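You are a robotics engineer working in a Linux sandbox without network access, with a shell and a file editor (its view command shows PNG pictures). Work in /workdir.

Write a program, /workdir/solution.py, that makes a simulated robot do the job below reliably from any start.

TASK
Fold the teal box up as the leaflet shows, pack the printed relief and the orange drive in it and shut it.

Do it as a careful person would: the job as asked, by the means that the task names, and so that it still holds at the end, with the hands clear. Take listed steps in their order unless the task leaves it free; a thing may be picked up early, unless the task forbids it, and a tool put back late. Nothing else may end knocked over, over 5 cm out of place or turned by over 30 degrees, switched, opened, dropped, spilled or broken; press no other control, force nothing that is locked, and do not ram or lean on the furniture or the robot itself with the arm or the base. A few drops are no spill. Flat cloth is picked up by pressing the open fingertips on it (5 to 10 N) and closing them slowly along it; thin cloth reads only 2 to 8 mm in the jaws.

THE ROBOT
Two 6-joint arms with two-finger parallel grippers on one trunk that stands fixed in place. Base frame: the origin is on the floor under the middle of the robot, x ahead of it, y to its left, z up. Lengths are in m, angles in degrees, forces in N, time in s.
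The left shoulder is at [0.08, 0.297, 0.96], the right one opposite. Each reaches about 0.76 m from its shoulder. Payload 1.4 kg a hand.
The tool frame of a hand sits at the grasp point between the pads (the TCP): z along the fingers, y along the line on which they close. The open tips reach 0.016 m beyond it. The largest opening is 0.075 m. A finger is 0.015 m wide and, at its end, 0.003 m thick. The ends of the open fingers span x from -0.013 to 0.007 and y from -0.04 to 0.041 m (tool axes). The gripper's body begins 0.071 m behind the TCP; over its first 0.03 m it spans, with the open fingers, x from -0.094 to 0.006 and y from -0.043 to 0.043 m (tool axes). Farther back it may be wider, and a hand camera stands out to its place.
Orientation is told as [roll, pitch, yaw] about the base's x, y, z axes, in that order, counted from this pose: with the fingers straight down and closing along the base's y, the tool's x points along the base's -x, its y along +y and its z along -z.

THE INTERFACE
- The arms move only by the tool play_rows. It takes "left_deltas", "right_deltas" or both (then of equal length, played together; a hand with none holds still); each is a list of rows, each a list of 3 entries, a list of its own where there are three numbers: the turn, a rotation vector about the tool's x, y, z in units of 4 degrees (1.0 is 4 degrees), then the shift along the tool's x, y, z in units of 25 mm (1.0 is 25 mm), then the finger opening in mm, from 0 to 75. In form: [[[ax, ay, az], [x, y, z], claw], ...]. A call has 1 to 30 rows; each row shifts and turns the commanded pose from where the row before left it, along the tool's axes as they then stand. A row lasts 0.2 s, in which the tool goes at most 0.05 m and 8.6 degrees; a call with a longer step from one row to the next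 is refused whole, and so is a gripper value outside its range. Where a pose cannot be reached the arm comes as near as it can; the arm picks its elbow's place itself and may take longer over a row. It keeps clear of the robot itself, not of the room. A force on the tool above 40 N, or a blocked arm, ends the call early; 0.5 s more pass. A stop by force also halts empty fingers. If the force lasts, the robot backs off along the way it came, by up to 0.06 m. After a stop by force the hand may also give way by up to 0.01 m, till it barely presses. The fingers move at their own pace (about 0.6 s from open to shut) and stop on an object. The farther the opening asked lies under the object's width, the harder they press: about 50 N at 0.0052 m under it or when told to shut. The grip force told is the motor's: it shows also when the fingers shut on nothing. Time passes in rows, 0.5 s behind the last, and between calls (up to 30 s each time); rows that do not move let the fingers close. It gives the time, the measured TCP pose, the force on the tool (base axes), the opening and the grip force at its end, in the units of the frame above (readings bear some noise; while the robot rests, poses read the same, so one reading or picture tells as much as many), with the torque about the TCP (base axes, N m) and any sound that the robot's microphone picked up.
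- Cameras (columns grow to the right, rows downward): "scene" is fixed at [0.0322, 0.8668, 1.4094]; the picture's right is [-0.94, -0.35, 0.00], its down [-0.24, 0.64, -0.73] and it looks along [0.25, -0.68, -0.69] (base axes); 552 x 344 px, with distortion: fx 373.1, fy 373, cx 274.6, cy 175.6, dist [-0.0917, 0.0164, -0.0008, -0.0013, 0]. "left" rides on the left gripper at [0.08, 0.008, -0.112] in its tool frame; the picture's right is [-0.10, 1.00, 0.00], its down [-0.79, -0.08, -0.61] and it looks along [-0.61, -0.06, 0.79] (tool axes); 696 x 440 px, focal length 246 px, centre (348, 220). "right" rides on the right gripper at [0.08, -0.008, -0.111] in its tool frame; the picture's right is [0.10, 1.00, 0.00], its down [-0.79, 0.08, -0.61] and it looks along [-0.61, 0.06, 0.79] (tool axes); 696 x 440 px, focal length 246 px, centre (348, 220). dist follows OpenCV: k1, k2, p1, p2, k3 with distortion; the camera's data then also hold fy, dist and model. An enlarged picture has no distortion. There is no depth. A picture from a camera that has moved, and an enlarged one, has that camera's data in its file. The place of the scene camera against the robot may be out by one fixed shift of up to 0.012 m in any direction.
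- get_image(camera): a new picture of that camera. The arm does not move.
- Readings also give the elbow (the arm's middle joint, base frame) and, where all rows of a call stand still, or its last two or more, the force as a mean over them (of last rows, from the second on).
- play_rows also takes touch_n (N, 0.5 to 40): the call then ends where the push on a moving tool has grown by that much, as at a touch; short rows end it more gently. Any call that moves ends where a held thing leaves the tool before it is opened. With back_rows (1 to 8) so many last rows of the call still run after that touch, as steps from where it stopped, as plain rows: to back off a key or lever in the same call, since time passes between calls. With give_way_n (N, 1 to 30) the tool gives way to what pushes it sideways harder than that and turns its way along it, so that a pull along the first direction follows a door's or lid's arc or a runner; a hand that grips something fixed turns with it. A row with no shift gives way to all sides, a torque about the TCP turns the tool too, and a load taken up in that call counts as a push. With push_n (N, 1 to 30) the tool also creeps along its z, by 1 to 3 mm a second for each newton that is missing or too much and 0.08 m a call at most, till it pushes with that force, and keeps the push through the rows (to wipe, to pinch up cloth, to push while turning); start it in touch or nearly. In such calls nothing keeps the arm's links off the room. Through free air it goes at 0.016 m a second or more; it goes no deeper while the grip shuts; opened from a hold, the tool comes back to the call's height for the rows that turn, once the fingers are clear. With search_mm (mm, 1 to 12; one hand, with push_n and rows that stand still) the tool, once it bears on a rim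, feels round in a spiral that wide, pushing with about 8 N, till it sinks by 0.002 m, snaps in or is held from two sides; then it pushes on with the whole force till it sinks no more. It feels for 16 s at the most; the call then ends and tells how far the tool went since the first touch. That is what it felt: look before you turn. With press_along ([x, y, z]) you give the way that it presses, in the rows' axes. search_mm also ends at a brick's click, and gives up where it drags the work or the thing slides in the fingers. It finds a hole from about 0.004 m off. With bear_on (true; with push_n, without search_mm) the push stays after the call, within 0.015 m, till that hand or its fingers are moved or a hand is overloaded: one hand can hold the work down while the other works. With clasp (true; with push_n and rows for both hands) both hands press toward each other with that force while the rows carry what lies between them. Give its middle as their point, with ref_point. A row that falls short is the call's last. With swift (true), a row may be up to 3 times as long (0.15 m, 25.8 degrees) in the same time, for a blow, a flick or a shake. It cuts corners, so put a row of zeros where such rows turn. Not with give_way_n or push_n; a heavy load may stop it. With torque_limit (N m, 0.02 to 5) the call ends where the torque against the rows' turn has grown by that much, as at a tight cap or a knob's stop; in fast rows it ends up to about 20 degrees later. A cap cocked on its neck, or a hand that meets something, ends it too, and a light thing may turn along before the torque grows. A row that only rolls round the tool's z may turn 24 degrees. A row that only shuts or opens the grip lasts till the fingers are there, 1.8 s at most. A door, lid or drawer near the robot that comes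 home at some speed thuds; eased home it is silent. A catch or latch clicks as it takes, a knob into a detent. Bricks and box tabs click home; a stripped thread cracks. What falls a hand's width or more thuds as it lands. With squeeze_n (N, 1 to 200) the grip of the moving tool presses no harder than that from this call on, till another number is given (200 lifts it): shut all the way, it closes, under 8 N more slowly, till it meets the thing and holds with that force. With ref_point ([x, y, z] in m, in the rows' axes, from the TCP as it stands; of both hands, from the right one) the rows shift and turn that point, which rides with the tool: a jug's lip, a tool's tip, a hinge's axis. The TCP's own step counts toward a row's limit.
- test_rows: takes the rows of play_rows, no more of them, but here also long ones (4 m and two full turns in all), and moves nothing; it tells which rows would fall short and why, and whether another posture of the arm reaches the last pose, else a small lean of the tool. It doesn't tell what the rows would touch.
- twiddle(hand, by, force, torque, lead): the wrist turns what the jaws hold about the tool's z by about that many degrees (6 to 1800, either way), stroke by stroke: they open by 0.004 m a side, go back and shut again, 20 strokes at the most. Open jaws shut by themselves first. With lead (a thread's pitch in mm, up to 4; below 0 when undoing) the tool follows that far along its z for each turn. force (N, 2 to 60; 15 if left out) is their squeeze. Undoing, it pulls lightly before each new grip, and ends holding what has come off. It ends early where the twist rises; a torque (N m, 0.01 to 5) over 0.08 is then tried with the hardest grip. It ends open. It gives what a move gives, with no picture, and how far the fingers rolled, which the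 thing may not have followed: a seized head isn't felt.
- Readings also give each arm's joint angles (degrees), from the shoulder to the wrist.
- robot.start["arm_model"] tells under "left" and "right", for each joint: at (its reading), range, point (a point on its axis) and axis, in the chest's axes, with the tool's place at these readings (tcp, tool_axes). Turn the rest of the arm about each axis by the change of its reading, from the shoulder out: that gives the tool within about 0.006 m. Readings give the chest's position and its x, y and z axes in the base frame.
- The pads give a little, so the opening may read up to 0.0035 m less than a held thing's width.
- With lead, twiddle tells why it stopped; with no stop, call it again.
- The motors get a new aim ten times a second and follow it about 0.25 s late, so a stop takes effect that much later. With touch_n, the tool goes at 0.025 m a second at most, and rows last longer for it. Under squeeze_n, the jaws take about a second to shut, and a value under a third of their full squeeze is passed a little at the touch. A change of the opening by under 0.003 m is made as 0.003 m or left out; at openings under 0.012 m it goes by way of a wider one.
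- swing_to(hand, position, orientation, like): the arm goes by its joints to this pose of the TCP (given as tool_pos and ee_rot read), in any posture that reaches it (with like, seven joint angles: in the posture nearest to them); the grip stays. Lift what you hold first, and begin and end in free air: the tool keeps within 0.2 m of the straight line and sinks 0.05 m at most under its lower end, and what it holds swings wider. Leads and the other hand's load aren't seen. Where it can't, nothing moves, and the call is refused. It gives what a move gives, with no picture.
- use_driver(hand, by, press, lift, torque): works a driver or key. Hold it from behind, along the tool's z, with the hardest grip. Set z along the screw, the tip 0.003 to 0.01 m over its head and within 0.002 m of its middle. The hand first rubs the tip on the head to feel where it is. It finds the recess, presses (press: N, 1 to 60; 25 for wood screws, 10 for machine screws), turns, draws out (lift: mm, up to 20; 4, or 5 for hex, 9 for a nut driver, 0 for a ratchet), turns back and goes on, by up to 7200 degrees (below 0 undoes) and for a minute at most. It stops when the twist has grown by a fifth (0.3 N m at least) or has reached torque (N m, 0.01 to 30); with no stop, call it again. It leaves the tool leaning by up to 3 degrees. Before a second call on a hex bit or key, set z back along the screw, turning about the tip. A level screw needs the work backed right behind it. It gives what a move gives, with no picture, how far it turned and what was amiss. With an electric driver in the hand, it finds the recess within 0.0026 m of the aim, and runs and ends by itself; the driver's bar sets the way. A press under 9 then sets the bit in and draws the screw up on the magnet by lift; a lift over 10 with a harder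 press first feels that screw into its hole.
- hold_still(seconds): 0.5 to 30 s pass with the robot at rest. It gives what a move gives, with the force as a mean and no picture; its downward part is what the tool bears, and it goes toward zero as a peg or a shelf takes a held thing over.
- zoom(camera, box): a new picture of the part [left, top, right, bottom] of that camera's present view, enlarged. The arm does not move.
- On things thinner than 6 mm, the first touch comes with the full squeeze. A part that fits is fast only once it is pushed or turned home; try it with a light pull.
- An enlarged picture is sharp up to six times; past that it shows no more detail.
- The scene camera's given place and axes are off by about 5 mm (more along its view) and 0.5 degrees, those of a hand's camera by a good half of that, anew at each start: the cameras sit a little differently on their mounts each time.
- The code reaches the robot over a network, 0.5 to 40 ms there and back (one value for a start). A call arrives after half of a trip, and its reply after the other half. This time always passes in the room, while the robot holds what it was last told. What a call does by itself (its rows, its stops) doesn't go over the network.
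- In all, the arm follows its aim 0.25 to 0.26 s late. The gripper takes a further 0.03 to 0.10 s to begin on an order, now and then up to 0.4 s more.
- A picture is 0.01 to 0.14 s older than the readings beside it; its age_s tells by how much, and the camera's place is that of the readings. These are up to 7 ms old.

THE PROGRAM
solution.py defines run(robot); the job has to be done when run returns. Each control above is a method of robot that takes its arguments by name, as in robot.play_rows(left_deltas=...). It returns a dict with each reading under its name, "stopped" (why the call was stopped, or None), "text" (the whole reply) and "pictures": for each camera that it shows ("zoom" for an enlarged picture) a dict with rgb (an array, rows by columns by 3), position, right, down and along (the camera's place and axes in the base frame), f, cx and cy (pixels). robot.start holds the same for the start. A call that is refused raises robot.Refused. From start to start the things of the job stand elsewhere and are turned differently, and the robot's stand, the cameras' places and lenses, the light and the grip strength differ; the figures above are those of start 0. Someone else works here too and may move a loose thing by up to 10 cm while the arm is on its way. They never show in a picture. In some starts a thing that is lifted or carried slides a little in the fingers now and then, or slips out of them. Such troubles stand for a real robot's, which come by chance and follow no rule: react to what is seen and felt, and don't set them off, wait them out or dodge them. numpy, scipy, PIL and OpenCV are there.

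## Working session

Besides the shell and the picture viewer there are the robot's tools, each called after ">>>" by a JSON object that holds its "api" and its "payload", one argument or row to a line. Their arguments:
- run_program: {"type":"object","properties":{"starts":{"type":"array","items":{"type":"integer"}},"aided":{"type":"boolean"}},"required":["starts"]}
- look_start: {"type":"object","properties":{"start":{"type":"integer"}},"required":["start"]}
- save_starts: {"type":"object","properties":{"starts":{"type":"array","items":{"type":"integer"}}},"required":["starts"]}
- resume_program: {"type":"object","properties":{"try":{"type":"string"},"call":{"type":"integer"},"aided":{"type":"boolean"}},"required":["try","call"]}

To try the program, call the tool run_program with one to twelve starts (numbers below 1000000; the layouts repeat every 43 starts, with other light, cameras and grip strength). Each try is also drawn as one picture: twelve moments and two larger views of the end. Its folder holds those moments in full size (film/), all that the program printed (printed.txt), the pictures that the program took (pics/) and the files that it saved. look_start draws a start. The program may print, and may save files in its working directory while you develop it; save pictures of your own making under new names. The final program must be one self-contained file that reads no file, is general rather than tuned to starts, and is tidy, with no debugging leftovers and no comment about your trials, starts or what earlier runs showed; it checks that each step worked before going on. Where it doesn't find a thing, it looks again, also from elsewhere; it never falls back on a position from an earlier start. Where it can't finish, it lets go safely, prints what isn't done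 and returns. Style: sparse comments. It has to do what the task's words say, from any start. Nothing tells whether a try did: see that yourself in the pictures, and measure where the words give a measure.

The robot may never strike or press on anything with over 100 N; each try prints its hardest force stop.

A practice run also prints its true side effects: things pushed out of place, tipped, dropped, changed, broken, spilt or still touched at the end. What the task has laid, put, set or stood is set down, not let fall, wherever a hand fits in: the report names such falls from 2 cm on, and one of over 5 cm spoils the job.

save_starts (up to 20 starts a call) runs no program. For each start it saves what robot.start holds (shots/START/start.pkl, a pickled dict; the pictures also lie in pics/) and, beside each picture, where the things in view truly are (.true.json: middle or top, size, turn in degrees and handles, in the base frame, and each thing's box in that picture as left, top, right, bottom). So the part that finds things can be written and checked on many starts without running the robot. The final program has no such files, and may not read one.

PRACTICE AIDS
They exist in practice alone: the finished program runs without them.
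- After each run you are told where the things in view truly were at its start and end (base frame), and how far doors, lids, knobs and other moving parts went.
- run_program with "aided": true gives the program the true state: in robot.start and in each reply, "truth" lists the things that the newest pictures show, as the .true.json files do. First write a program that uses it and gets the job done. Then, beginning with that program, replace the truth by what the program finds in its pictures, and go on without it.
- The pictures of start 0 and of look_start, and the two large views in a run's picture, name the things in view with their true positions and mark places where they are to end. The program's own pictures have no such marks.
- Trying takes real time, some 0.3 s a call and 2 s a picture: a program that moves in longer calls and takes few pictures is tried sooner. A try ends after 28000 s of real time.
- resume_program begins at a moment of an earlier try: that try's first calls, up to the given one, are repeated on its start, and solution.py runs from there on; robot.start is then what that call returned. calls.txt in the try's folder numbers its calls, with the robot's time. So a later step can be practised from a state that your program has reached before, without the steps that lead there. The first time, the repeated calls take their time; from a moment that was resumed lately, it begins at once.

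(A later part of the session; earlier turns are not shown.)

```bash
cd /workdir; cat src/i_lid.py src/j_job.py src/f_stage.py
```

```text
from h_front import *


def on_lid(back, lid, r, off=1.5):
    """A point of the lid, r from its hinge and `off` outside its middle, across the back crease."""
    return [0, 1.5] + 43 * ray(back) + r * ray(back + lid) + off * ray(back + lid - 90)


def ahead(p):
    """The same point across the front crease."""
    return np.array([-p[0] - 173.3, p[1]])


class Closer(Builder):
    """Swings the lid over and tucks its flap in."""

    def lid_needs(self):
        back, front = Crease(self, self.left, [42, 86.7], [0, 1], 1), Crease(self, self.right, [-18, -86.6], [0, -1], -1, 20)
        return (self.need(self.left, [back.tips(215, 30, -36, 0), back.tips(-116, 107, -36, 0)]),
                self.need(self.right, [front.tips(-46, 110, 2, 65), front.tips(-20, 46, 0, 25, (0, -10))]))

    def steady(self):
        """Holds the box by its front wall, leaning out of the flap's way."""
        c = Crease(self, self.right, [-18, -86.6], [0, -1], -1, 10)
        self.lift(c.arm, 100)
        self.travel(c.arm, c.tips(60, 110, -35, 52))
        self.look(c.arm)
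        self.go(c.arm, c.tips(-5, 70, -35, 0), c.tips(-5, 54, -35, 0))
        self.settle(c.arm)
        self.go(c.arm, *[c.tips(-5, 43, -35, 0, (0, -force)) for force in (0, 0, 2, 5, 10)], pace=4)
        self.note(c, 'steady')

    def raise_lid(self):
        """Lifts the lid by its flap until it stays off the table."""
        c, flap = Crease(self, self.left, [0, 86.7], [0, 1], 1), self.angle('flap')

        def grip(t, r, gap, shut=None):
            roll = t + flap - 90
            return c.tips(*(on_lid(0.85 * t, 0.15 * t, 162.8, 0) + r * ray(t + flap) - gap / 2 * ray(roll)), roll, gap, shut=shut)

        self.travel(c.arm, grip(0, 85, 26))
        self.go(c.arm, grip(0, 42, 26))
        self.settle(c.arm)
        self.go(c.arm, grip(0, 16, 26), pace=12)
        self.go(c.arm, *[grip(0, 16, 3, 0)] * 4, squeeze_n=12)
        self.note(c, 'grip')
        self.go(c.arm, *[grip(t, 16, 3, 0) for t in (5, 10, 20, 30, 40, 50, 58, 65, 50, 40, 28)], pace=19)
        self.go(c.arm, *[grip(28, 16, 30)] * 3, grip(28, 55, 30), c.tips(190, 170, -10, 30))

    def swing_lid(self):
        """Pushes the lid over from behind, until the wings are between the sides."""
        c = Crease(self, self.left, [42, 86.7], [0, 1], 1)

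        def behind(back, lid):
            return c.tips(*(on_lid(back, lid, 164, 4) - 30 * ray(max(back + lid, 59))), -36, 0)

        self.go(c.arm, c.tips(235, 150, -15, 0), c.tips(245, 70, -28, 0), c.tips(215, 30, -36, 0), behind(13, 0))
        self.go(c.arm, *[behind(*k) for k in ((22, 2), (30, 4), (42, 7), (54, 9), (66, 11), (78, 12), (90, 14), (91, 25), (91, 35))], pace=15)
        self.note(c, 'upright')
        self.go(c.arm, *[behind(91, lid) for lid in (45, 55, 63)], pace=15)
        self.note(c, 'swung')
        self.angles.update({'back': 91, 'lid': 63})

    def tuck(self):
        """The right hand takes the lid over and bends the flap in; the left one backs the box."""
        c, stop = Crease(self, self.right, [-18, -86.6], [0, -1], -1, 20), Crease(self, self.left, [-18, 86.7], [0, 1], 1)
        arm = c.arm

        def on(lid, up, roll, gap, force=0):
            return c.tips(*ahead(on_lid(90.5, lid, 141, 1.5 + up)), roll, gap, (0, -force))

        def astride(slope, flap, force=0):
            knee = on_lid(90.5, slope - 90.5, 162.8, 0)
            inner = ahead(knee - 22 * ray(slope) + 5.5 * ray(slope - 90))
            span = ahead(knee + 22 * ray(slope + flap) + 2.5 * ray(slope + flap - 90)) - inner
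            return c.tips(*inner, atan2(span[1], span[0]), norm(span), -force * ray(180 - slope))

        lid = min(self.angle('back', 'lid') - 91, 66)
        self.go(arm, on(lid, 16, -18, 65))
        self.look(arm, ('lid', 45, 80), span=20)
        self.go(arm, on(lid, 16, -18, 65), on(68, 0, -18, 65), pace=10)
        self.note(c, 'take')
        self.go(stop.arm, raised(stop.arm.goal, 15), stop.tips(45, 100, -30, 0), stop.tips(35, 30, -12, 0), stop.tips(25, 6, -12, 0))
        self.settle(stop.arm)
        self.go(stop.arm, stop.tips(6, 5, -12, 0), stop.tips(6, -3, -12, 0), *[stop.tips(6, -2, -12, 0, (0, -k)) for k in (3, 8, 15)], pace=5)
        self.note(stop, 'stop')
        self.go(arm, on(68, 2, 2, 65))
        self.look(arm, ('lid', 60, 78))
        rest = bent = min(self.angle('flap'), 70)
        self.go(arm, on(68, 2, 2, 65), astride(159, rest - 12))
        for flap, force in ((102, 4), (108, 5.5), (114, 7), (120, 8.5)):
            self.go(arm, *[astride(160, a, force * (a - rest) / (flap - rest)) for a in np.linspace(bent, flap, int((flap - bent) / 7) + 2)],
                    *[astride(slope, flap, force) for slope in (160, 163, 166, 169, 171)], squeeze_n=30)
            self.note(c, 'tuck')
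            if arm.miss()[2] < 6:
                self.go(arm, on(81, 4, -30, 40), on(82, 3, -15, 36), on(90, 2, 0, 30, 2), *[on(90, 0, 0, 30, 8)] * 3, pace=6)
                self.note(c, 'pressed')
                self.hold(8)
                break
            self.go(arm, astride(166, flap, force), astride(160, flap, force))
            bent = flap
        else:
            self.go(arm, astride(159, rest - 12), on(68, 2, 2, 65))
        self.go(stop.arm, stop.tips(8, 0, -12, 0), stop.tips(16, 5, -12, 0), stop.tips(50, 60, -12, 0), stop.tips(90, 130, -12, 0))
        self.go(arm, arm.goal, raised(arm.goal, 30), on(55, 25, -10, 65), pace=10)

    def shut(self):
        left, right = self.arms
        self.angles.setdefault('back', 0)
        if self.setbacks:
            self.travel(right, Crease(self, right, [-18, -86.6], [0, -1], -1, 10).tips(70, 120, -35, 52))
            shapes = combinations(back=range(0, 91, 10), lid=range(0, 97, 8))
            self.look(right, [k for k in shapes if k['lid'] < k['back'] + 25], 40)
            if self.angle('back', 'lid') < 70:
                self.stage(*self.lid_needs())
        for _ in range(5):
            slope = self.angle('back', 'lid')
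            if slope > 174:
                return
            if slope < 125:
                self.steady()
                if slope < 5:
                    self.lift(left, 100)
                    self.travel(left, self.crease('flap')[0].tips(-45, 75, 0, 75))
                    self.look(left, ('flap', 30, 100))
                    self.raise_lid()
                    self.look(left, combinations(back=range(0, 45, 3), lid=(0, 6)))
                    if self.angle('back', 'lid') < 5:
                        self.lift(right, 100)
                        continue
                self.swing_lid()
                out = -self.box[:3, 1]
                self.go(right, right.goal, *[pose(k * out + h * Z) @ right.goal for k, h in ((10, 8), (50, 30), (60, 90))])
            self.tuck()
            self.hold(3)
            self.look(right, combinations(back=(78, 84, 89), lid=range(45, 97, 3)))
        raise Trouble('the lid does not stay shut')
from i_lid import *


class Job(Closer):

    def prepare(self):
        views = self.find_box()
        self.park(self.right)
        self.calibrate(self.left, views)
        self.park(self.left)
        self.calibrate(self.right, [])
        self.survey()

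    def fold_sides(self):
        names = ['side+', 'side-', 'wing+', 'wing-']
        for k, name in enumerate(names[:2]):
            if self.angle(name) < 78:
                self.stage(*map(self.flap_need, names[k:]), self.front_need(), within=None if self.angles else 10)
                self.park(self.right)
                self.raise_flap(name, 84, 82, 138, 8, 20)

    def tuck_ears(self):
        self.stage(self.front_need(), self.flap_need('top'))
        self.fold_ears(1, 88, 163, 4)
        self.fold_ears(-1, 80, 152, 3)

    def build_front(self):
        self.lift(self.left, 120)
        self.park(self.left)
        self.search(self.things)
        self.clear([self.box])
        self.stage(self.front_need())
        self.fold_front()

    def crease_lid(self):
        self.lift(self.right, 120)
        self.park(self.right)
        for name, *how in (('wing+', 88, 87, 161, 8), ('wing-', 88, 87, 163, 8), ('flap', 48, 48, 105, 2)):
            if self.angle(name) < how[0]:
                self.stage(self.flap_need(name), self.flap_need('wing-'), self.pack_need(), *self.lid_needs())
                self.raise_flap(name, *how)

    def slots(self):
        return [self.box @ pose([u, 4, 3], rot(Z, 90)) for u in (33, -33)]

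    def pack_need(self):
        return self.need(self.right, [raised(self.grip(self.slots()[0], 35), h) for h in (0, 65)])

    def packed(self, thing):
        u, v, _ = np.abs(apply(inv(self.box), apply(thing.pose, thing.corners)) - [0, 5, 0]).max(0)
        return thing.boxed() and max(u, v) < 73

    def inspect(self):
        """Looks into the box from above."""
        arm = self.left
        self.lift(arm, 130)
        self.travel(arm, self.facing(arm, apply(self.box, [0, 25, 150]), -8), 75)
        self.look(arm)
        pic, inside = self.picture(arm), norm(Ground.GRID - self.box[:3, 3], axis=2) < 75
        for thing in self.things:
            found = thing.find(pic, arm.eye(), inside, 3)
            self.note(None, thing, found)
            if found:
                thing.pose = found[2]
            elif thing.boxed():
                thing.pose = None
        self.park(arm)
        self.search([thing for thing in self.things if thing.pose is None])

    def pack(self):
        self.stage(self.pack_need(), *self.lid_needs())
        self.inspect()
        for _ in range(12):
            loose = [thing for thing in self.things if not self.packed(thing)]
            if not loose:
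                return
            thing = min(loose, key=lambda thing: (not thing.boxed(), thing.pose[0, 3]))
            if not thing.boxed():
                self.locate(thing)
            free = [Q for Q in self.slots() if thing.distance(Q, self.others(thing)) > 3]
            if thing.boxed():
                free.sort(key=lambda Q: norm((Q - thing.pose)[:3, 3]))
                if not self.carry(thing, free[:1], (30, 25, 35), 12):
                    self.pull(thing, free)
            elif not self.carry(thing, free, (30, 35, 25, 40), 58):
                self.shift_aside(thing, [self.box])
                continue
            self.lift(self.right, 120)
            self.park(self.right)
            self.inspect()
        raise Trouble('the things are not in the box')

    def recover(self):
        """Sets down what is held, and draws both hands back."""
        for arm in self.arms[::-1]:
            try:
                arm.goal = arm.tip(arm.meant)
                if arm is self.right and self.held and arm.opening > 45:
                    self.bring(*self.held, 62)
                    self.put(self.held[0])
                self.held = None
                away = max(arm.goal @ pose(-55 * Z), raised(arm.goal, 55), key=lambda T: min(arm.margin(T), 2))
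                self.go(arm, *[aim(arm.goal, min(arm.opening + 8, 75))] * 2, away, pace=12)
                self.lift(arm, 150)
                self.park(arm)
            except Trouble as trouble:
                print('While drawing back:', trouble)

    def resume(self):
        """Finds the box again after a mishap."""
        if self.ground and 'back' not in self.angles:
            try:
                self.overlook(120)
            except Trouble as trouble:
                print('While looking for the box:', trouble)

    def work(self):
        steps = [(self.prepare, 'find the box and the things'), (self.fold_sides, 'raise the sides'),
                 (self.tuck_ears, 'fold the ears in'), (self.build_front, 'roll the front wall over'),
                 (self.crease_lid, 'raise the wings and the flap'), (self.pack, 'pack the relief and the drive'),
                 (self.shut, 'shut the lid')]
        for k, (step, _) in enumerate(steps):
            for self.setbacks in range(8):
                try:
                    if self.setbacks:
                        self.resume()
                    step()
                    break
                except Trouble as trouble:
                    print('Trouble:', trouble)
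                    self.recover()
            else:
                print('Not done:', '; '.join(words for _, words in steps[k:]))
                return
        for arm in self.arms:
            self.lift(arm, 130)
            self.park(arm)
        print('The box is folded, packed and shut.')


def run(robot):
    Job(robot).work()
from e_things import *


class Stager(Handler):
    """Slides the box to where a step can be done. A need: a hand, its key poses, where it lands and where it presses."""

    def need(self, arm, way, spots=((0, 0, 0),), pressed=(0, 0, 0)):
        return arm, [moved(inv(self.box), point) for point in way], spots, [pressed]

    def slacks(self, B, needs):
        x, y, yaw = flat(B)
        yield min(32 - abs(y - 140), 3 * (12 - abs(yaw)))
        yield min(self.ground.room(self.card(B)) - 4, self.ground.support(apply(B, corners((-60,), (-87, 130), (0,)))))
        for _, _, spots, pressed in needs:
            yield min(self.ground.room(apply(B, spots)), self.ground.support(apply(B, pressed)) - 16)
        for arm, way, _, _ in needs:
            for point in way:
                yield arm.margin(moved(B, point))

    def best_place(self, needs):
        best = (-np.inf, None)
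        places = corners(range(330, 450, 10), (140, 122, 158), (0, 4, -4, 8, -8))
        for B in (planar(*p) for p in sorted(places, key=lambda p: norm((p - [381, 140, 0]) * [1, 2.5, 9]))):
            least = np.inf
            for slack in self.slacks(B, needs):
                least = min(least, slack)
                if least <= best[0] + 1:
                    break
            else:
                best = (least, B)
            if best[0] >= 12:
                break
        return best

    def suits(self, need):
        return min(self.slacks(self.box, [need])) > 0

    def stage(self, *needs, within=None):
        """Meets the first need, and if it can the later ones too."""
        if not within and self.suits(needs[0]):
            return
        for count in sorted({len(needs), min(len(needs), 2), 1}, reverse=True):
            slack, goal = self.best_place(needs[:count])
            if slack > 6:
                break
        for _ in range(8):
            if abs(wrap(flat(goal)[2] - flat(self.box)[2])) > 60:
                self.drag(goal)
        for attempt in range(8):
            off = flat(goal) - flat(self.box)
            near = np.abs([off[0], off[1] / 2, 3 * wrap(off[2])]).max() < (within or 20) + 2 * attempt
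            if near and min(self.slacks(self.box, needs[:count])) > min(slack - 5, 0) - attempt / 2:
                return
            self.drag(goal)
        raise Trouble('the box does not slide into place')

    def holds(self):
        """Ways to take the box along: a pose of the left hand, and how hard it presses (not at all where it grips a side)."""
        sides = [(s, self.angle('side+' if s > 0 else 'side-')) for s in sorted((1, -1), key=lambda s: s * self.box[0, 0])]
        for (s, angle), lean, flip in itertools.product(sides, (0, 15, 30), (-1, 1)):
            if angle > 70:
                c = Crease(self, self.left, [81.5 * s, 20], [s, 0], flip, lean)
                yield c.tips(*(26 * ray(angle) - 1.5 * ray(angle - 90)), angle - 90, 3)[0], 0
            elif angle < 3:
                # Where the panels' corners meet, the table resists a twist least.
                yield self.box @ pose([77 * s, 108.5, 3], rpy(0, -lean, 90 + 90 * flip)), 19
        for lean, v in itertools.product((0, 12, 24, 36, 48), (0, 180, 240)):
            yield self.facing(self.left, apply(self.box, [0, v, 3]), lean), 11

    def drag(self, goal):
        """Slides the box toward the goal. Pressing fingertips slip a little in a turn, so they turn farther."""
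        arm, hub = self.left, np.array([0, 108.0, 3])
        turn = wrap(flat(goal)[2] - flat(self.box)[2])
        start, end = apply(self.box, hub), apply(goal, hub)
        if abs(turn) > 60:
            turn, end = self.turnabout(start, end, turn)
        steps = np.linspace(0, 1, int(max(norm(end - start) / 12, abs(turn) / 5)) + 2)
        boxes = [planar(*(start + t * (end - start))[:2], flat(self.box)[2] + t * turn) @ pose(-hub[1] * Y) for t in steps]
        self.clear(boxes[::len(boxes) // 10 + 1] + [boxes[-1], goal])
        self.lift(self.right, 120)
        self.park(self.right)
        for T, press in self.holds():
            path = [B @ inv(self.box) @ T for B in boxes]
            path = [pose(P[:3, 3], rot(Z, 0.3 * t * turn * (press > 0)) @ P[:3, :3]) for t, P in zip(steps, path)]
            if press and self.ground.support(np.array(path)[:, :3, 3]) < 15:
                continue
            if arm.margin(*[aim(P, 0, -press * Z) for P in path[::len(path) // 6 + 1] + path[-1:]], raised(T, 75)) > 6:
                self.lift(arm, 90)
                if press:
                    self.slide(arm, path, 75, press)
                else:
                    self.tow(arm, path)
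                self.box = boxes[-1]
                self.overlook(120 if abs(turn) > 10 else 25)
                return
        raise Trouble('the box is out of reach')

    def tow(self, arm, path):
        T, G = path[0], path[-1]
        self.travel(arm, raised(T, 75), 30)
        self.go(arm, raised(T, 26))
        self.settle(arm)
        self.go(arm, T, *[aim(T, 0)] * 4, *path, pace=13, squeeze_n=20)
        self.settle(arm)
        self.go(arm, *[aim(G, 30)] * 3, raised(G, 30), raised(G, 90))

    def turnabout(self, start, end, turn):
        """A box that lies the wrong way round first goes where it has room, then its lid swings past the far side."""
        hubs = corners(range(460, 290, -10), (end[1], end[1] - 20, end[1] + 20), (TABLE + 3,))
        hub = max(hubs, key=lambda p: min(self.ground.room(p[None]) - 240, 3 * (self.ground.support(p[None]) - 70), 10)
                  - abs(p[0] - max(end[0], self.ground.edge + 130)) / 20)
        return 0 if norm(hub - start) > 40 and abs(turn) > 140 else min(turn % 360 - 40, 55), hub
```

```bash
cd /workdir; cat src/d_eyes.py; cat dev.py; cat st/limit.py; cat /tmp/e1.py
```

```text
from c_arm import *


class Watcher(Mover):
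    """Keeps the box's place and hinge angles up to date from the hand cameras."""

    def __init__(self, robot):
        super().__init__(robot)
        self.box, self.angles, self.ground, self.views = None, {}, None, []

    def picture(self, arm, data=None):
        if not data:
            self.hold(0.5)
            data = self.call('get_image', camera=arm.hand)['pictures'][arm.hand]
        pic = Picture(data)
        for part in arm.shape(arm.opening):
            pic.hide(inv(arm.TIP) @ arm.mount, part)
        if self.ground is None:
            self.views.append((pic, arm, arm.bent()))
        return pic

    def look(self, arm, options=({},), span=15):
        """options: (hinge, low, high), or a list of possible angles for the hinges that may have moved far."""
        if len(options) == 3:
            options = [{options[0]: a} for a in np.arange(options[1], options[2] + 1, 3)]
        for span in (span, 40, 120):
            pic = self.picture(arm)
            eye = arm.eye()
            fit = CARD.track(pic, inv(self.box) @ eye, self.angles, options, span)
            if fit['count'] >= 35 and fit['share'] >= (0.45 if fit['count'] > 90 else 0.55):
                break
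        else:
            raise Trouble('the box is not where it was expected')
        seen = eye @ inv(fit['T'])
        self.box = planar(*flat(seen))
        arm.fix = self.box @ inv(seen)
        arm.goal = arm.tip(arm.meant)
        self.angles = {k: a if 'ear' in k else max(a, 0) for k, a in fit['angles'].items()}
        return fit

    def facing(self, arm, p, lean=0, turn=0, roll=0):
        """A pose with the fingers down at p, leaning away from the arm's foot."""
        return pose(p, rot(Z, arm.bearing(p)) @ rpy(roll, -lean, 0) @ rot(Z, turn))

    def overlook(self, span):
        self.travel(self.left, self.facing(self.left, apply(self.box, [0, 60, 130])), 75)
        self.look(self.left, span=span)

    def park(self, arm):
        self.travel(arm, self.facing(arm, np.array([290, 430 * arm.side, TABLE + 190])), 75)

    def sight(self, arm, yaws, pic=None):
        """Finds the flat blank anywhere in this hand's picture."""
        pic = pic or self.picture(arm)
        fits = [CARD.refine(pic, inv(B) @ arm.eye(), {}, {}, (16, 12, 9, 6, 4, 3, 2, 2), (40, 40, 30, 5, 5, 8))
                for B in CARD.search(pic, arm.eye(), yaws)]
        return max((f for f in fits if f['count'] > 70 and f['share'] > 0.7), key=lambda f: f['count'], default=None)

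    def find_box(self):
        arm = self.left
        yaws, spots = np.arange(-180, 180, 4), [(420, 220), (330, 30), (340, 360), (340, 190)]
        fit = self.sight(arm, yaws, self.picture(arm, self.robot.start['pictures'][arm.hand]))
        self.picture(self.right, self.robot.start['pictures']['right'])
        while not fit:
            if not spots:
                raise Trouble('the flat box is not to be seen')
            self.travel(arm, pose([*spots.pop(), TABLE + 260], rpy(0, -8, 0)), 75)
            fit = self.sight(arm, yaws)
        self.box = planar(*flat(arm.eye() @ inv(fit['T'])))
        return [(arm.bent(), fit)]

    def calibrate(self, arm, views):
        """Finds the arm's joint and camera errors from views of the flat blank."""
        spots = apply(self.box, [[0, v, 0] for v in range(-60, 200, 20)])
        spot = spots[norm(spots[:, :2] - [380, 170 * arm.side], axis=1).argmin()]
        foot, known = arm.pivots[0] * [1, 1, 0], self.box
        out = unit(spot * [1, 1, 0] - foot)
        for back, height, lean, turn, roll in ((50, 150, 8, 0, 0), (120, 160, 5, 55, 0), (80, 105, 20, 20, -25),
                                               (80, 105, 20, -20, 25), (120, 125, 12, -55, 0)):
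            for r in np.arange(min((spot - foot) @ out - back, 370 / max(out[0], 0.8)), 150, -10):
                T = self.facing(arm, foot + r * out + (TABLE + height) * Z, lean, turn, roll)
                if arm.margin(T) > 6:
                    self.travel(arm, T, 75)
                    fit = self.sight(arm, flat(self.box)[2] + np.arange(-12, 13, 3))
                    if fit:
                        views.append((arm.bent(), fit))
                        known = self.adjust(arm, views, known)
                    break
        if len(views) < 3:
            raise Trouble('the %s hand cannot see the box' % arm.hand)
        if arm is self.left:
            self.box = planar(*flat(known))
        arm.base = self.box @ inv(known)
        arm.goal = arm.tip(arm.meant)

    def adjust(self, arm, views, box):
        """Fits the arm's errors and the box's place, as this arm would read it, to the views."""
        spread = np.array([1, 1, 1, 2.5, 2.5, 2.5, 2, 2, 3, 0.25, 0.25, 0.25, 99, 99, 3, 0.4, 0.4, 99])
        level = planar(*flat(box))
        roots = [np.linalg.cholesky(fit['H'] + 1e-6 * np.eye(6)).T / np.sqrt(fit['count']) / 0.2 for _, fit in views]

        def residuals(x):
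            into = inv(level @ shift(x[12:]))
            misfit = [root @ unshift(into @ arm.eye(q, x[:12]) @ inv(fit['T'])) for root, (q, fit) in zip(roots, views)]
            return np.r_[np.ravel(misfit), x / spread]

        x = least_squares(residuals, np.r_[arm.error, np.zeros(6)], loss='soft_l1', f_scale=3).x
        arm.error = x[:12]
        arm.goal = arm.tip(arm.meant)
        return level @ shift(x[12:])

    def angle(self, *names):
        return sum(self.angles.get(name, 0) for name in names)


class Crease:
    """Hand poses in the plane across a crease: s runs outward from it, z up from the table."""

    def __init__(self, job, arm, at, way, flip, lean=0, room=56):
        self.job, self.arm, self.origin, self.way = job, arm, np.r_[at, 0.0], np.r_[way, 0.0]
        self.flip, self.lean, self.room, self.lead = flip, lean, room, np.zeros(2)

    def tips(self, s, z, roll, gap, force=(0, 0), outer=False, shut=None):
        """Puts the inner (or outer) fingertip at s, z; a positive roll lifts the outer one."""
        across = self.way * cos(roll) + Z * sin(roll)
        R = frame(self.way * sin(roll) - Z * cos(roll), self.flip * np.cross(Z, self.way)) @ rot(Y, -self.lean)
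        half = -gap / 2 if outer else gap / 2
        T = self.job.box @ pose(self.origin + s * self.way + z * Z + half * across, R)
        push = self.job.box[:3, :3] @ (force[0] * self.way + force[1] * Z)
        return aim(T, gap if shut is None else shut, push, -half * np.sign(R[:, 1] @ across))

    def where(self):
        """Measured (s, z) of the inner and the outer fingertip."""
        T = inv(self.job.box) @ self.arm.tip()
        half = T[:3, 1] * np.sign(T[:3, 1] @ self.way) * self.arm.opening / 2
        return (T[:3, 3] - self.origin + [-half, half]) @ np.c_[self.way, Z]
import sys,glob,pickle,json,time
sys.path.insert(0,'/workdir/src')
import importlib,os
top=importlib.import_module(sorted(os.path.basename(f)[:-3] for f in glob.glob('/workdir/src/?_*.py'))[-1])
globals().update({k:v for k,v in vars(top).items() if not k.startswith('__')})
np.set_printoptions(linewidth=200,suppress=True,precision=1)
import builtins
_print=builtins.print
def print(*a,**k):
    if '/runs/' in os.getcwd():
        with open('log.txt','a') as f: _print(*a,**k,file=f)
    else: _print(*a,**k)
def both(*a,**k):
    if '/runs/' in os.getcwd(): print(*a,**k)
    _print(*[str(x)[:90] for x in a],**k)
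top.print=both
NM={'front wall':'front','wall top':'top','inner wall':'inner','back wall':'back','lid':'lid','lid flap':'flap','left side':'side-','right side':'side+','left front ear':'front ear-','right front ear':'front ear+','left back ear':'back ear-','right back ear':'back ear+','left lid wing':'wing-','right lid wing':'wing+'}
SH={k:(''.join(w[0] for w in k.rstrip('+-').split())+k[-1] if k[-1] in'+-' else k[:3]) for k in NM.values()}
Base=Job
class Dev(Base):
    n=0
    def __init__(s,robot):
        s.truth={};s.tr={};s.absorb(robot.start);s.mock=type(robot).__name__=='Mock';s.clock=0;super().__init__(robot)
    def absorb(s,r):
        for t in r.get('truth',[]):
            k=t['name'].replace('teal box ','');s.truth[k]=t
            if k in NM: s.tr[NM[k]]=t['now']
    def call(s,name,**k):
        r=super().call(name,**k);s.absorb(r);s.n+=1;s.clock=r.get('clock',s.clock)
        if r.get('stopped') or 'out of reach' in r.get('text',''): print(s.n,'STOP',(r.get('stopped') or r['text'][r['text'].find('out of reach')-11:])[:200])
        if r.get('heard'): print(s.n,'SOUND',r['heard'])
        s.save()
        return r
    def trueB(s): t=s.truth['teal box'];return np.array([t['centre'][0]*1000,t['centre'][1]*1000,t['yaw']])
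    def ang(s,*names): return ' '.join('%s=%.0f'%(SH[k],s.tr[k]) for k in (names or s.tr) if k in s.tr and abs(s.tr[k])>.5)
    def look(s,arm,*scans,**k):
        if s.mock: s.n+=1;return s.robot.look(s,arm,scans)
        f=super().look(arm,*scans,**k)
        names=[x for sc in scans for x in([sc[0]] if isinstance(sc,tuple) else sc[0])]
        names+=[k for k in s.tr if k not in names and abs(s.tr[k]-s.angle(k))>5]
        print(s.n,'look',arm.hand[0],f['count'],'%.2f'%f['share'],flat(s.box),flat(s.box)-s.trueB() if s.truth else '',' '.join('%s=%.0f/%.0f'%(SH[k],s.angle(k),s.tr.get(k,-1)) for k in names))
        s.save()
        return f
    def st(s,c,tag,*names):
        a=c.arm;w=c.where()
        print(s.n,tag,'in',w[0],'out',w[1],'F',a.force,'gap %.1f %.0f'%(a.opening,a.grip),s.ang(*names))
    def note(s,c,tag,*names):
        if isinstance(tag,Thing):
            f=names[0];t=s.truth.get('printed relief' if tag.name=='relief' else 'orange drive')
            d=flat(f[2])-[t['centre'][0]*1000,t['centre'][1]*1000,t['yaw']] if f and t else np.zeros(3);d[2]=wrap(d[2],180)
            print(s.n,'spy',tag.name,f and '%.2f %.2f %s %s'%(f[0],f[1],flat(f[2]),d))
        elif c: s.st(c,tag,*s.changed())
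        else: print(s.n,tag,s.ang(*s.changed()))
    def changed(s):
        last=s.__dict__.setdefault('last',{});ch=[k for k in s.tr if abs(s.tr[k]-last.get(k,0))>1.5];last.update({k:s.tr[k] for k in ch});return ch or ['none']
    def save(s):
        keep=s.__dict__.pop("changed",None)
        try: s.save0()
        finally:
            if keep: s.changed=keep
    def save0(s):
        if not s.mock: pickle.dump({k:(v if k!='views' else []) for k,v in s.__dict__.items() if k not in('robot','ground')},open('state%d.pkl'%s.n,'wb'))
        if not s.mock and getattr(s,'ground',None) and not os.path.exists('ground.pkl'): pickle.dump(s.ground,open('ground.pkl','wb'))
    def sight(s,arm,yaws,pic=None):
        if s.mock and pic is None: return dict(T=inv(s.box)@arm.eye(),H=np.eye(6)*1000,count=200,share=1)
        f=super().sight(arm,yaws,pic);print(s.n,'sight',f and (f['count'],round(f['share'],2)));return f
    def shot(s,w=60,p=None):
        c=s.robot.start['pictures'].get('scene') if not hasattr(s,'cam0') else s.cam0
        pic=Picture(dict(c,rgb=np.zeros((8,8,3),'u1')));x,y=pic.project(pic.T,s.box[:3,3] if p is None else p)
        x=np.clip(x,w,552-w);y=np.clip(y,w*.62,344-w*.62)
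        return s.call('zoom',camera='scene',box=[int(x-w),int(y-w*.62),int(x+w),int(y+w*.62)])
def traced(name):
    def f(s,*a,**k):
        print(s.n,'>>',name,*[x.name if isinstance(x,Thing) else x if isinstance(x,str) else flat(x) for x in a if isinstance(x,(Thing,str)) or getattr(x,'shape',0)==(4,4)],'t=%.0f'%s.clock);s.save()
        r=getattr(Base,name)(s,*a,**k)
        if name=='survey': print('ground',s.ground.edge,s.ground.end,[next((x for x in range(400,900,5) if s.ground.room(np.array([[x,y,TABLE]]))<=0),0) for y in (-100,20,170,360)])
        return r
    setattr(Dev,name,f)
for k in 'survey fold_sides tuck_ears build_front crease_lid pack shut recover drag pull take put raise_flap raise_front roll_over seat steady raise_lid swing_lid tuck'.split(): traced(k)
def rundir(run): return glob.glob('/workdir/runs/%03d_start%d'%run if isinstance(run,tuple) else '/workdir/runs/%03d_*'%run)[0]
def back(robot,run,n):
    s=Dev.__new__(Dev);s.__dict__=pickle.load(open(rundir(run)+'/state%d.pkl'%n,'rb'));s.robot=robot;s.mock=type(robot).__name__=='Mock'
    g=rundir(run)+'/ground.pkl';s.ground=pickle.load(open(g,'rb')) if os.path.exists(g) else None
    s.cam0=pickle.load(open('/workdir/shots/%d/start.pkl'%(int(rundir(run).split('start')[1])%43),'rb'))['pictures']['scene'];s.cam0['rgb']=None
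    if s.mock and hasattr(robot,'sync'): robot.sync(s)
    return s
def getpic(f):
    p=json.load(open(f+'.json'));p['rgb']=cv2.imread(f+'.png')[:,:,::-1].copy();return p
def balls(a):
    T=a.goal;g=a.gap/2;B=[]
    for sy in (1,-1):
        for h,r,xs in ((4,5,(0,)),(14,7,(-1,-11)),(28,8,(-2,-14,-26)),(44,11,(-5,-22,-40)),(62,14,(-8,-32,-56,-78))): B+=[(x,sy*(g+r*.6),-h,r) for x in xs]
    B+=[(x,y,-100,20) for x in (-12,-44,-76) for y in (-30,0,30)]+[(-44,0,z,36) for z in (-135,-170,-205)]+[(80,0,-128,22),(45,0,-140,12),(10,0,-150,12)]
    B=np.array(B,float);F,P,A=a.chain(a.meant)
    arm=[np.r_[P[3],50],np.r_[P[4],45]]+[np.r_[P[3]+(P[2]-P[3])*t,42] for t in (.25,.5,.75,1)]
    return np.vstack([np.c_[apply(T,B[:,:3]),B[:,3]],arm])
def apart(s):
    A,C=balls(s.left),balls(s.right);return (norm(A[:,None,:3]-C[:,:3],axis=2)-A[:,None,3]-C[:,3]).min()
def find(robot,cands):
    if type(robot).__name__=='Mock': return back(robot,*next((c for c in cands if c[0][1]==int(sys.argv[1])),cands[0]))
    p=np.array(robot.start['left_tool_pos'])*1000;q=np.array(robot.start['right_tool_pos'])*1000
    def d(c):
        b=back(robot,*c);return norm(b.left.chain(b.left.q)[0][:3,3]-p)+norm(b.right.chain(b.right.q)[0][:3,3]-q)
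    return back(robot,*min(cands,key=d))
import sys; sys.path.insert(0,'/workdir')
from dev import *
class Quit(Exception): pass
old=Dev.recover;count=[];call=Dev.call
def quit(s):
    count.append(1)
    if len(count)>4: raise Quit()
    old(s)
def timed(s,*a,**k):
    if s.clock>1900: raise Quit()
    return call(s,*a,**k)
def run(robot):
    Dev.recover=quit;Dev.call=timed
    try: Dev(robot).work()
    except Quit: both('QUIT')
def sub(f,a,b):
    f='/workdir/'+f;s=open(f).read();assert s.count(a)==1,(f,a,s.count(a));open(f,'w').write(s.replace(a,b))
```

```bash
cd /workdir; tail -30 runs/107_start12/log.txt | cut -c1-220; echo; grep -n "STOP\|Trouble\|>>" runs/107_start19/log.txt | cut -c1-200 | head -40; cat reach.py
```

```text
709 spy drive None
715 spy relief 0.96 1.00 [ 390. -205.   90.] [14.  1.  0.]
715 >> take relief [ 390. -203.  -90.] t=1122
719 spy relief 0.98 1.00 [ 389. -201.   90.] [13.  5.  0.]
728 >> put [434.8 144.8 -95.9] t=1141
738 look l 233 0.88 [401.7 141.6  -5.9] [12.7  1.6  0.1] 
740 spy relief 0.99 1.00 [440. 141.  84.] [15.  0.  0.]
740 spy drive None
746 spy drive 0.84 1.00 [ 623. -137.   89.] [15.  2.  2.]
746 >> pull drive t=1169
757 spy drive 0.88 1.00 [ 388. -199.   87.] [14.  3. -1.]
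761 spy drive 0.88 1.00 [ 388. -199.   86.] [14.  3. -2.]
761 >> take drive [ 388.1 -197.   -94. ] t=1195
765 spy drive 0.88 1.00 [ 388. -197.   88.] [14.  5.  0.]
774 >> put [369.5 150.9 -95.9] t=1215
784 look l 222 0.86 [401.7 142.2  -5.8] [12.7  2.2  0.2] 
786 spy relief 0.97 1.00 [439. 143.  84.] [14.  2.  0.]
786 spy drive 0.86 1.00 [371. 148.  85.] [13.  2.  2.]
788 >> shut t=1237
788 >> steady t=1237
792 look r 230 0.60 [402.9 144.5  -6. ] [13.9  4.5  0. ] 
796 steady in [-8.1 46.7] out [-8.1 46.7] F [-0.3 -0.1 10.8] gap 0.0 31 top=85 inn=94 fla=57
800 look l 195 0.61 [402.9 143.7  -6. ] [13.9  3.7  0. ] fla=57/57
800 >> raise_lid t=1252
806 grip in [212.6  14.6] out [214.9  13.2] F [-0.1  0.7  0.3] gap 2.7 14 top=89 inn=90
810 look l 263 0.65 [402.3 139.1  -6.3] [13.3  2.1 -0.3] bac=10/0 lid=0/-1 top=83/90 inn=96/89
810 >> swing_lid t=1268
Trouble: the left hand cannot reach there
810 >> recover t=1268
816 >> shut t=1281

7:17 >> survey t=24
11:24 >> fold_sides t=33
12:24 >> drag [360. 140.   0.] t=33
14:29 >> take relief [304.1 -58.3 -95. ] t=38
16:42 >> put [ 390.  -199.3  -90. ] t=54
19:55 >> take drive [481.7 -47.2 162. ] t=70
21:68 >> put [ 490.  -199.3  -90. ] t=89
24:92 >> drag [360. 140.   0.] t=122
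26:107 >> raise_flap side+ t=139
45:166 >> raise_flap side- t=238
64:222 >> tuck_ears t=332
75:276 STOP right hand out of reach, approached as far as the arm can: row 2 (row 2: the arm would meet the robot's body; short by 0.005 m and 0.0 degrees)
77:Trouble: a move was cut short: out of reach
78:276 >> recover t=450
80:285 >> tuck_ears t=467
81:301 STOP right hand out of reach, approached as far as the arm can: row 2 (row 2: the arm would meet the robot's body; short by 0.008 m and 0.0 degrees)
83:Trouble: a move was cut short: out of reach
84:301 >> recover t=498
86:310 >> tuck_ears t=514
87:326 STOP stopped in row 2 (right hand): the force on the tool passed its limit at 40 N (the readings are from after the stop); the commanded pose is now the measured one
88:Trouble: a move was cut short: stopped in row 2 (right hand): the force on the tool passed its limit at 40 N (the readings are from after the stop); the commanded pose is now the measured one
89:326 >> recover t=546
91:336 >> tuck_ears t=562
94:357 >> build_front t=605
99:371 >> raise_flap top t=624
126:Trouble: the box has slid away
127:476 >> recover t=780
129:485 >> build_front t=793
134:497 >> drag [370. 140.   0.] t=809
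137:515 >> raise_flap top t=836
151:Trouble: the top does not stay up
from dev import *
for f in sorted(glob.glob('runs/10[4-9]_*/log.txt')+glob.glob('runs/11*_*/log.txt')+glob.glob('runs/104_*/printed.txt')):
    L=open(f).read().split('\n');run,st=map(int,re.findall(r'\d+',f)[:2])
    for i,l in enumerate(L):
        m=re.match(r'(\d+) STOP',l)
        t=' '.join(L[i:i+2])
        if m and 'out of reach' in t and 'N (the' not in l:
            try: s=back(None,(run,st),int(m[1]))
            except Exception as e: continue
            a=s.left if 'left hand out' in t else s.right
            T,P,A=a.chain(a.q)
            print(run,st,m[1],a.hand[0],'tcp',T[:3,3].round(),'z',T[:3,2].round(1),'cam',apply(T,[80,0,-112]).round(),'wrist',P[3].round(),P[4].round(),P[5].round(),'q',a.q.round(),re.search(r'\(row[^)]*',t)[0][5:60] if '(row' in t else '')
```

```bash
cd /workdir; cat src/c_arm.py
```

```text
from b_world import *


class Stopped(Trouble):
    pass


def aim(T, gap=None, force=(0, 0, 0), off=0):
    """A waypoint for the fingertips' middle, with a force to exert `off` along the closing line."""
    force = np.asarray(force, float)
    return T, gap, np.r_[force, np.cross(off * T[:3, 1], force)]


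def moved(M, point):
    T, gap, wrench = point if isinstance(point, tuple) else aim(point)
    return M @ T, gap, (wrench.reshape(2, 3) @ M[:3, :3].T).ravel()


class Arm:
    """Kinematics of one soft arm. Forces are exerted by commanding the joints' spring deflection."""
    JOINTS = [0, 1, 3, 4, 5, 6]
    STIFF = np.radians([80e3, 80e3, 80e3, 10e3, 10e3, 10e3])
    SAG = np.array([0, 65, 80, 280, 350, 0]) * 1e-6
    PLAY = np.array([0.14, 0.02, 0.02, 0.04, 0.07, 0.08])
    LAG = np.array([0.13, 0.35, 0.3, 0.22, 0.2, 0.22])
    MASS = np.array([1.3, 0.9, 0.45, 0.35, 0.7])
    TIP = pose([0, 0, 16])
    FINGER = np.array([(0, -6, 3), (27, -31, 6.5), (47, -49, 16), (60, -90, 27), (75, -90, 27)])

    def __init__(self, start, hand):
        model = start['arm_model'][hand]
        chest = pose(1000 * np.array(start['chest position']), np.array(start['chest axes']).T)
        self.hand, self.side = hand, 1 if hand == 'left' else -1
        self.zero, self.limits = np.array(model['at'])[self.JOINTS], np.array(model['range'], float)[self.JOINTS].T
        self.pivots = apply(chest, 1000 * np.array(model['point'])[self.JOINTS])
        self.axes = np.array([unit(chest[:3, :3] @ model['axis'][j]) for j in self.JOINTS])
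        tool = Rotation.from_matrix(chest[:3, :3] @ np.array(model['tool_axes']).T).as_matrix()
        self.home = pose(apply(chest, 1000 * np.array(model['tcp'])), tool)
        self.error, self.base, self.fix = np.zeros(12), np.eye(4), np.eye(4)
        self.q, self.way, self.caution = self.zero.copy(), np.zeros(6), 0
        self.read(start)
        self.mount = inv(self.chain(self.q)[0]) @ Picture(start['pictures'][hand]).T
        self.gap = min(self.opening, 75)
        self.adopt()

    def chain(self, q):
        R, t, pivots, axes = np.eye(3), np.zeros(3), [], []
        for p, axis, angle in zip(self.pivots, self.axes, q - self.zero):
            pivots.append(R @ p + t)
            axes.append(R @ axis)
            turn = rot(axis, angle)
            t, R = t + R @ (p - turn @ p), R @ turn
        return pose(t, R) @ self.home, np.array(pivots), np.array(axes)

    def inverse(self, T, q, bounds=(-180, 180), weight=3.5):
        """weight: how many mm of miss a degree of miss counts for."""
        for _ in range(50):
            F, P, A = self.chain(q)
            miss = np.r_[T[:3, 3] - F[:3, 3], weight * rotvec(T[:3, :3] @ F[:3, :3].T)]
            if norm(miss) < 0.01:
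                break
            J = np.vstack([np.radians(np.cross(A, F[:3, 3] - P)).T, weight * A.T])
            for _ in range(2):
                d = np.linalg.solve(J.T @ J + 0.003 * np.eye(6), J.T @ miss)
                J[:, (q <= bounds[0]) & (d < 0) | (q >= bounds[1]) & (d > 0)] = 0
            last, q = q, np.clip(q + d * min(1, 23 / (np.abs(d).max() + 1e-9)), *bounds)
            if np.abs(q - last).max() < 1e-3:
                break
        return q, norm(miss)

    def read(self, reply):
        T = pose(1000 * np.array(reply[self.hand + '_tool_pos']), rpy(*reply[self.hand + '_ee_rot']))
        q = self.inverse(T, np.array(reply[self.hand + '_joint angles'])[self.JOINTS])[0]
        self.way, self.q = np.clip(self.way + (q - self.q) / 0.2, -1, 1), q
        self.force = np.array(reply[self.hand + '_wrist_force'])
        self.opening, self.grip = 1000 * reply[self.hand + '_finger_gap'], reply[self.hand + '_grip_force']

    def adopt(self):
        """Takes the measured posture as the commanded one."""
        self.sent, self.meant = self.q.copy(), self.q.copy()
        self.wrench, self.trim = np.zeros(6), np.zeros(6)
        self.goal = self.tip(self.meant)

    def weight(self, q):
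        T, P, A = self.chain(q)
        centres = np.vstack([(P[1:5] + P[2:6]) / 2, P[5] + 40 * T[:3, 2]])
        moment = np.cumsum((centres * self.MASS[:, None])[::-1], 0)[::-1]
        lever = moment - np.cumsum(self.MASS[::-1])[::-1, None] * P[1:]
        return np.r_[0, (np.cross(lever, -9.81 * Z) * A[1:]).sum(1)]

    def bent(self):
        """The present posture with the links' give and the joints' play."""
        d = self.sent - self.q
        load = self.STIFF * np.sign(d) * np.maximum(np.abs(d) - self.LAG, 0)
        return self.q + self.SAG * (self.weight(self.q) - load) - self.PLAY * self.way

    def tip(self, q=None):
        q = self.bent() if q is None else q + self.SAG * self.weight(q)
        return self.fix @ self.base @ self.chain(q + self.error[:6])[0] @ self.TIP

    def eye(self, q=None, error=None):
        q, error = self.bent() if q is None else q, self.error if error is None else error
        return self.base @ self.chain(q + error[:6])[0] @ self.mount @ shift(error[6:])

    def shape(self, gap):
        """Corners of the hand's convex parts, from the fingertips' middle."""
        rings = [[corners((x, 6), (s * gap / 2, s * (gap / 2 + thick)), (-h,)) for h, x, thick in self.FINGER] for s in (1, -1)]
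        return [np.vstack(pair) for r in rings for pair in zip(r, r[1:])] + [corners((-94, 0), (-47, 47), (-125, -78))]

    def clearance(self, T, gap, P):
        """How far the hand and its camera stay from these points."""
        Q = apply(inv(T), P)
        x, y, h = Q[:, 0], np.abs(Q[:, 1]) - gap / 2, -Q[:, 2]
        back, thick = [np.interp(h, self.FINGER[:, 0], self.FINGER[:, k]) for k in (1, 2)]
        fingers = np.max([-h, 0.75 * (back - x), x - 6, -y, y - thick], 0)
        return min(fingers.min(), norm(Q - [80, 0, -128], axis=1).min() - 26)

    def joints(self, T, near, weight=3.5):
        offset = self.error[:6] + self.SAG * self.weight(near)
        bounds = self.limits + offset + [[1, 1, 16, 1, 1, 1], [-1] * 6]
        q, miss = self.inverse(inv(self.fix @ self.base) @ T @ inv(self.TIP), near + offset, bounds, weight)
        return q - self.error[:6] - self.SAG * self.weight(q), miss

    def bearing(self, p):
        return atan2(*(p - self.pivots[0])[1::-1])

    def bias(self, q, wrench):
        F, P, A = self.chain(q)
        J = np.cross(A, (F @ self.TIP)[:3, 3] - P)
        bias = (J @ wrench[:3] + A @ wrench[3:]) * (1 / self.STIFF + self.SAG)
        return bias * min(1, 103 / (norm(np.radians(bias) @ J) + 1e-9))

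    def leeway(self, q):
        """How far the camera and the wrist stay from the robot's shelf, the arm's foot and the trunk."""
        F, P, _ = self.chain(q)
        x, y, z = apply(F, self.mount[:3, 3])
        shelf, foot = np.hypot(max(x - 162, 0), max(z - 852, 0)), np.hypot(x - 70, y - self.pivots[0, 1])
        return min(shelf - 25, foot - 98, P[3:, 0].min() - 229) - self.caution

    def posture(self, T, wrench=np.zeros(6)):
        """Joint angles for a pose, and their margin to the limits and the trunk (below zero if out of reach)."""
        turn = self.zero[0] + self.axes[0, 2] * (self.bearing(T[:3, 3]) - self.bearing(self.home[:3, 3]))
        for roll in (0, -85, 85):
            q, miss = self.joints(T, np.array([turn, 55, 80, 35, 90, roll]))
            if miss < 0.1:
                sent = q + self.bias(q, wrench)
                return q, min(*(sent - self.limits[0]), *(self.limits[1] - sent), q[2] - 28, self.leeway(q), self.leeway(sent))
        return q, -miss

    def margin(self, *points):
        return min(self.posture(*(p[::2] if isinstance(p, tuple) else (p,)))[1] for p in points)

    def command(self, T, gap, wrench):
        """Joint command for a waypoint, with a lead against the joints' friction. At a limit, the tilt yields."""
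        q, miss = self.joints(T, self.meant)
        if miss > 0.1:
            q, miss = self.joints(T, self.meant, 0.4)
        if miss > 8:
            raise Stopped('the %s hand cannot reach there' % self.hand)
        if np.abs(q - self.meant).max() > 1e-3:
            self.trim = (self.LAG + self.PLAY) * np.tanh((q - self.meant) / 0.15)
        self.meant, self.goal, self.gap, self.wrench = q, T, gap, wrench
        sent, bias = q + self.trim, self.bias(q, wrench)
        share = next((k for k in (1, 0.9, 0.8, 0.7, 0.6) if self.leeway(sent + k * bias) > min(self.leeway(sent) - 1, 0)), 0.5)
        return np.r_[np.clip(sent + share * bias, *self.limits), gap]

    def step(self, q0, q1):
        return unshift(inv(self.chain(q0[:6])[0]) @ self.chain(q1[:6])[0])

    def miss(self):
        return (self.tip() - self.goal)[:3, 3]


class Mover:
    """Plays waypoints on the robot and keeps the arms' state."""

    def __init__(self, robot):
        self.robot = robot
        self.left, self.right = self.arms = Arm(robot.start, 'left'), Arm(robot.start, 'right')
        self.clicks, self.held, self.setbacks = 0, None, 0

    def other(self, arm):
        return self.right if arm is self.left else self.left

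    def call(self, name, **arguments):
        try:
            reply = getattr(self.robot, name)(**arguments)
        except self.robot.Refused as refusal:
            raise Stopped('a call was refused: %s' % refusal)
        if 'left_tool_pos' in reply:
            for arm in self.arms:
                arm.read(reply)
        self.clicks += str(reply.get('heard')).count('click')
        return reply

    def hold(self, seconds):
        self.call('hold_still', seconds=seconds)

    def send(self, arm, plan, **options):
        """Plays joint commands, cut into rows that keep within the limits of a row."""
        way = [np.r_[arm.sent, plan[0][6]]]
        for command in plan:
            s = arm.step(way[-1], command)
            way += list(np.linspace(way[-1], command, int(max(norm(s[:3]) / 46, norm(s[3:]) / 8)) + 2)[1:])
        steps = [(arm.step(a, b), float(np.clip(b[6], 0, 75))) for a, b in zip(way, way[1:31])]
        rows = [[(s[3:] / 4).tolist(), (s[:3] / 25).tolist(), gap] for s, gap in steps]
        reply = self.call('play_rows', **{arm.hand + '_deltas': rows}, **options)
        arm.sent, rest = way[len(rows)][:6], way[len(rows) + 1:]
        stop = reply.get('stopped') or ('out of reach' if 'out of reach' in reply.get('text', '') else '')
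        row = re.search(r'row (\d+).*left the tool', stop)
        if row and not self.held:
            # Card that slips out from between the pads ends the call too, and takes the other hand's push away.
            other, rest = self.other(arm), way[min(int(row[1]) + 1, len(way) - 1):]
            push, arm.sent, other.sent = np.linspace(other.q, other.sent, 4)[1:], arm.q.copy(), other.q.copy()
            if other.wrench.any():
                self.send(other, [np.r_[q, other.gap] for q in push])
        elif stop:
            if stop == 'out of reach':
                arm.caution = min(arm.caution + 4, 12)
            for halted in self.arms if reply.get('stopped') else [arm]:
                halted.adopt()
            raise Stopped('a move was cut short: %s' % stop)
        if rest:
            self.send(arm, rest, **options)

    def go(self, arm, *way, pace=35, **options):
        """Moves along straight lines through the waypoints, at most `pace` mm a row."""
        plan = []
        for point in way:
            T, gap, wrench = point if isinstance(point, tuple) else aim(point)
            T0, gap0, wrench0 = arm.goal, arm.gap, arm.wrench
            gap = gap0 if gap is None else gap
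            d = unshift(inv(T0) @ T)
            n = int(max(norm(d[:3]) / pace, norm(d[3:]) / 7, norm((wrench - wrench0)[:3]) / 5) - 1e-6) + 1
            for t in np.arange(1, n + 1) / n:
                plan.append(arm.command(mix(T0, T, t), gap0 + t * (gap - gap0), wrench0 + t * (wrench - wrench0)))
        self.send(arm, plan, **options)

    def route(self, arm, T):
        """Poses on the way to T by the joints, never lower than the lower end."""
        q0, q1 = arm.meant, arm.posture(T)[0]
        fine = [arm.tip(q) for q in np.linspace(q0, q1, int(np.abs(q1 - q0).max() / 1.5) + 2)]
        floor, way = min(fine[0][2, 3], T[2, 3]), [fine[0]]
        for P, after in zip(fine[1:], fine[2:]):
            d = unshift(inv(way[-1]) @ after)
            if norm(d[:3]) > 38 or norm(d[3:]) > 6.9:
                way.append(raised(P, max(floor - P[2, 3], 0)))
        return way[1:] + [T]

    def travel(self, arm, point, gap=None):
        T, gap = point[:2] if isinstance(point, tuple) else (point, gap)
        self.go(arm, *[aim(P, gap) for P in self.route(arm, T)], pace=44)
        self.resync(arm)

    def resync(self, arm):
        """In free air: mends the record of the command where a stop has changed it."""
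        if np.abs(arm.q + arm.LAG * arm.way - arm.sent).max() > 1.3:
            goal, gap = arm.goal, arm.gap
            arm.adopt()
            arm.sent = arm.q + arm.LAG * arm.way
            self.go(arm, aim(goal, gap))

    def settle(self, arm, within=1.5):
        """In free air: trims the command until the tips are where they should be."""
        self.resync(arm)
        for _ in range(2):
            if norm(arm.miss()) > within:
                arm.trim = np.clip(arm.trim + 0.8 * (arm.meant - arm.q + arm.PLAY * arm.way), -1.1, 1.1)
                self.send(arm, [np.r_[np.clip(arm.meant + arm.trim, *arm.limits), arm.gap]])
```

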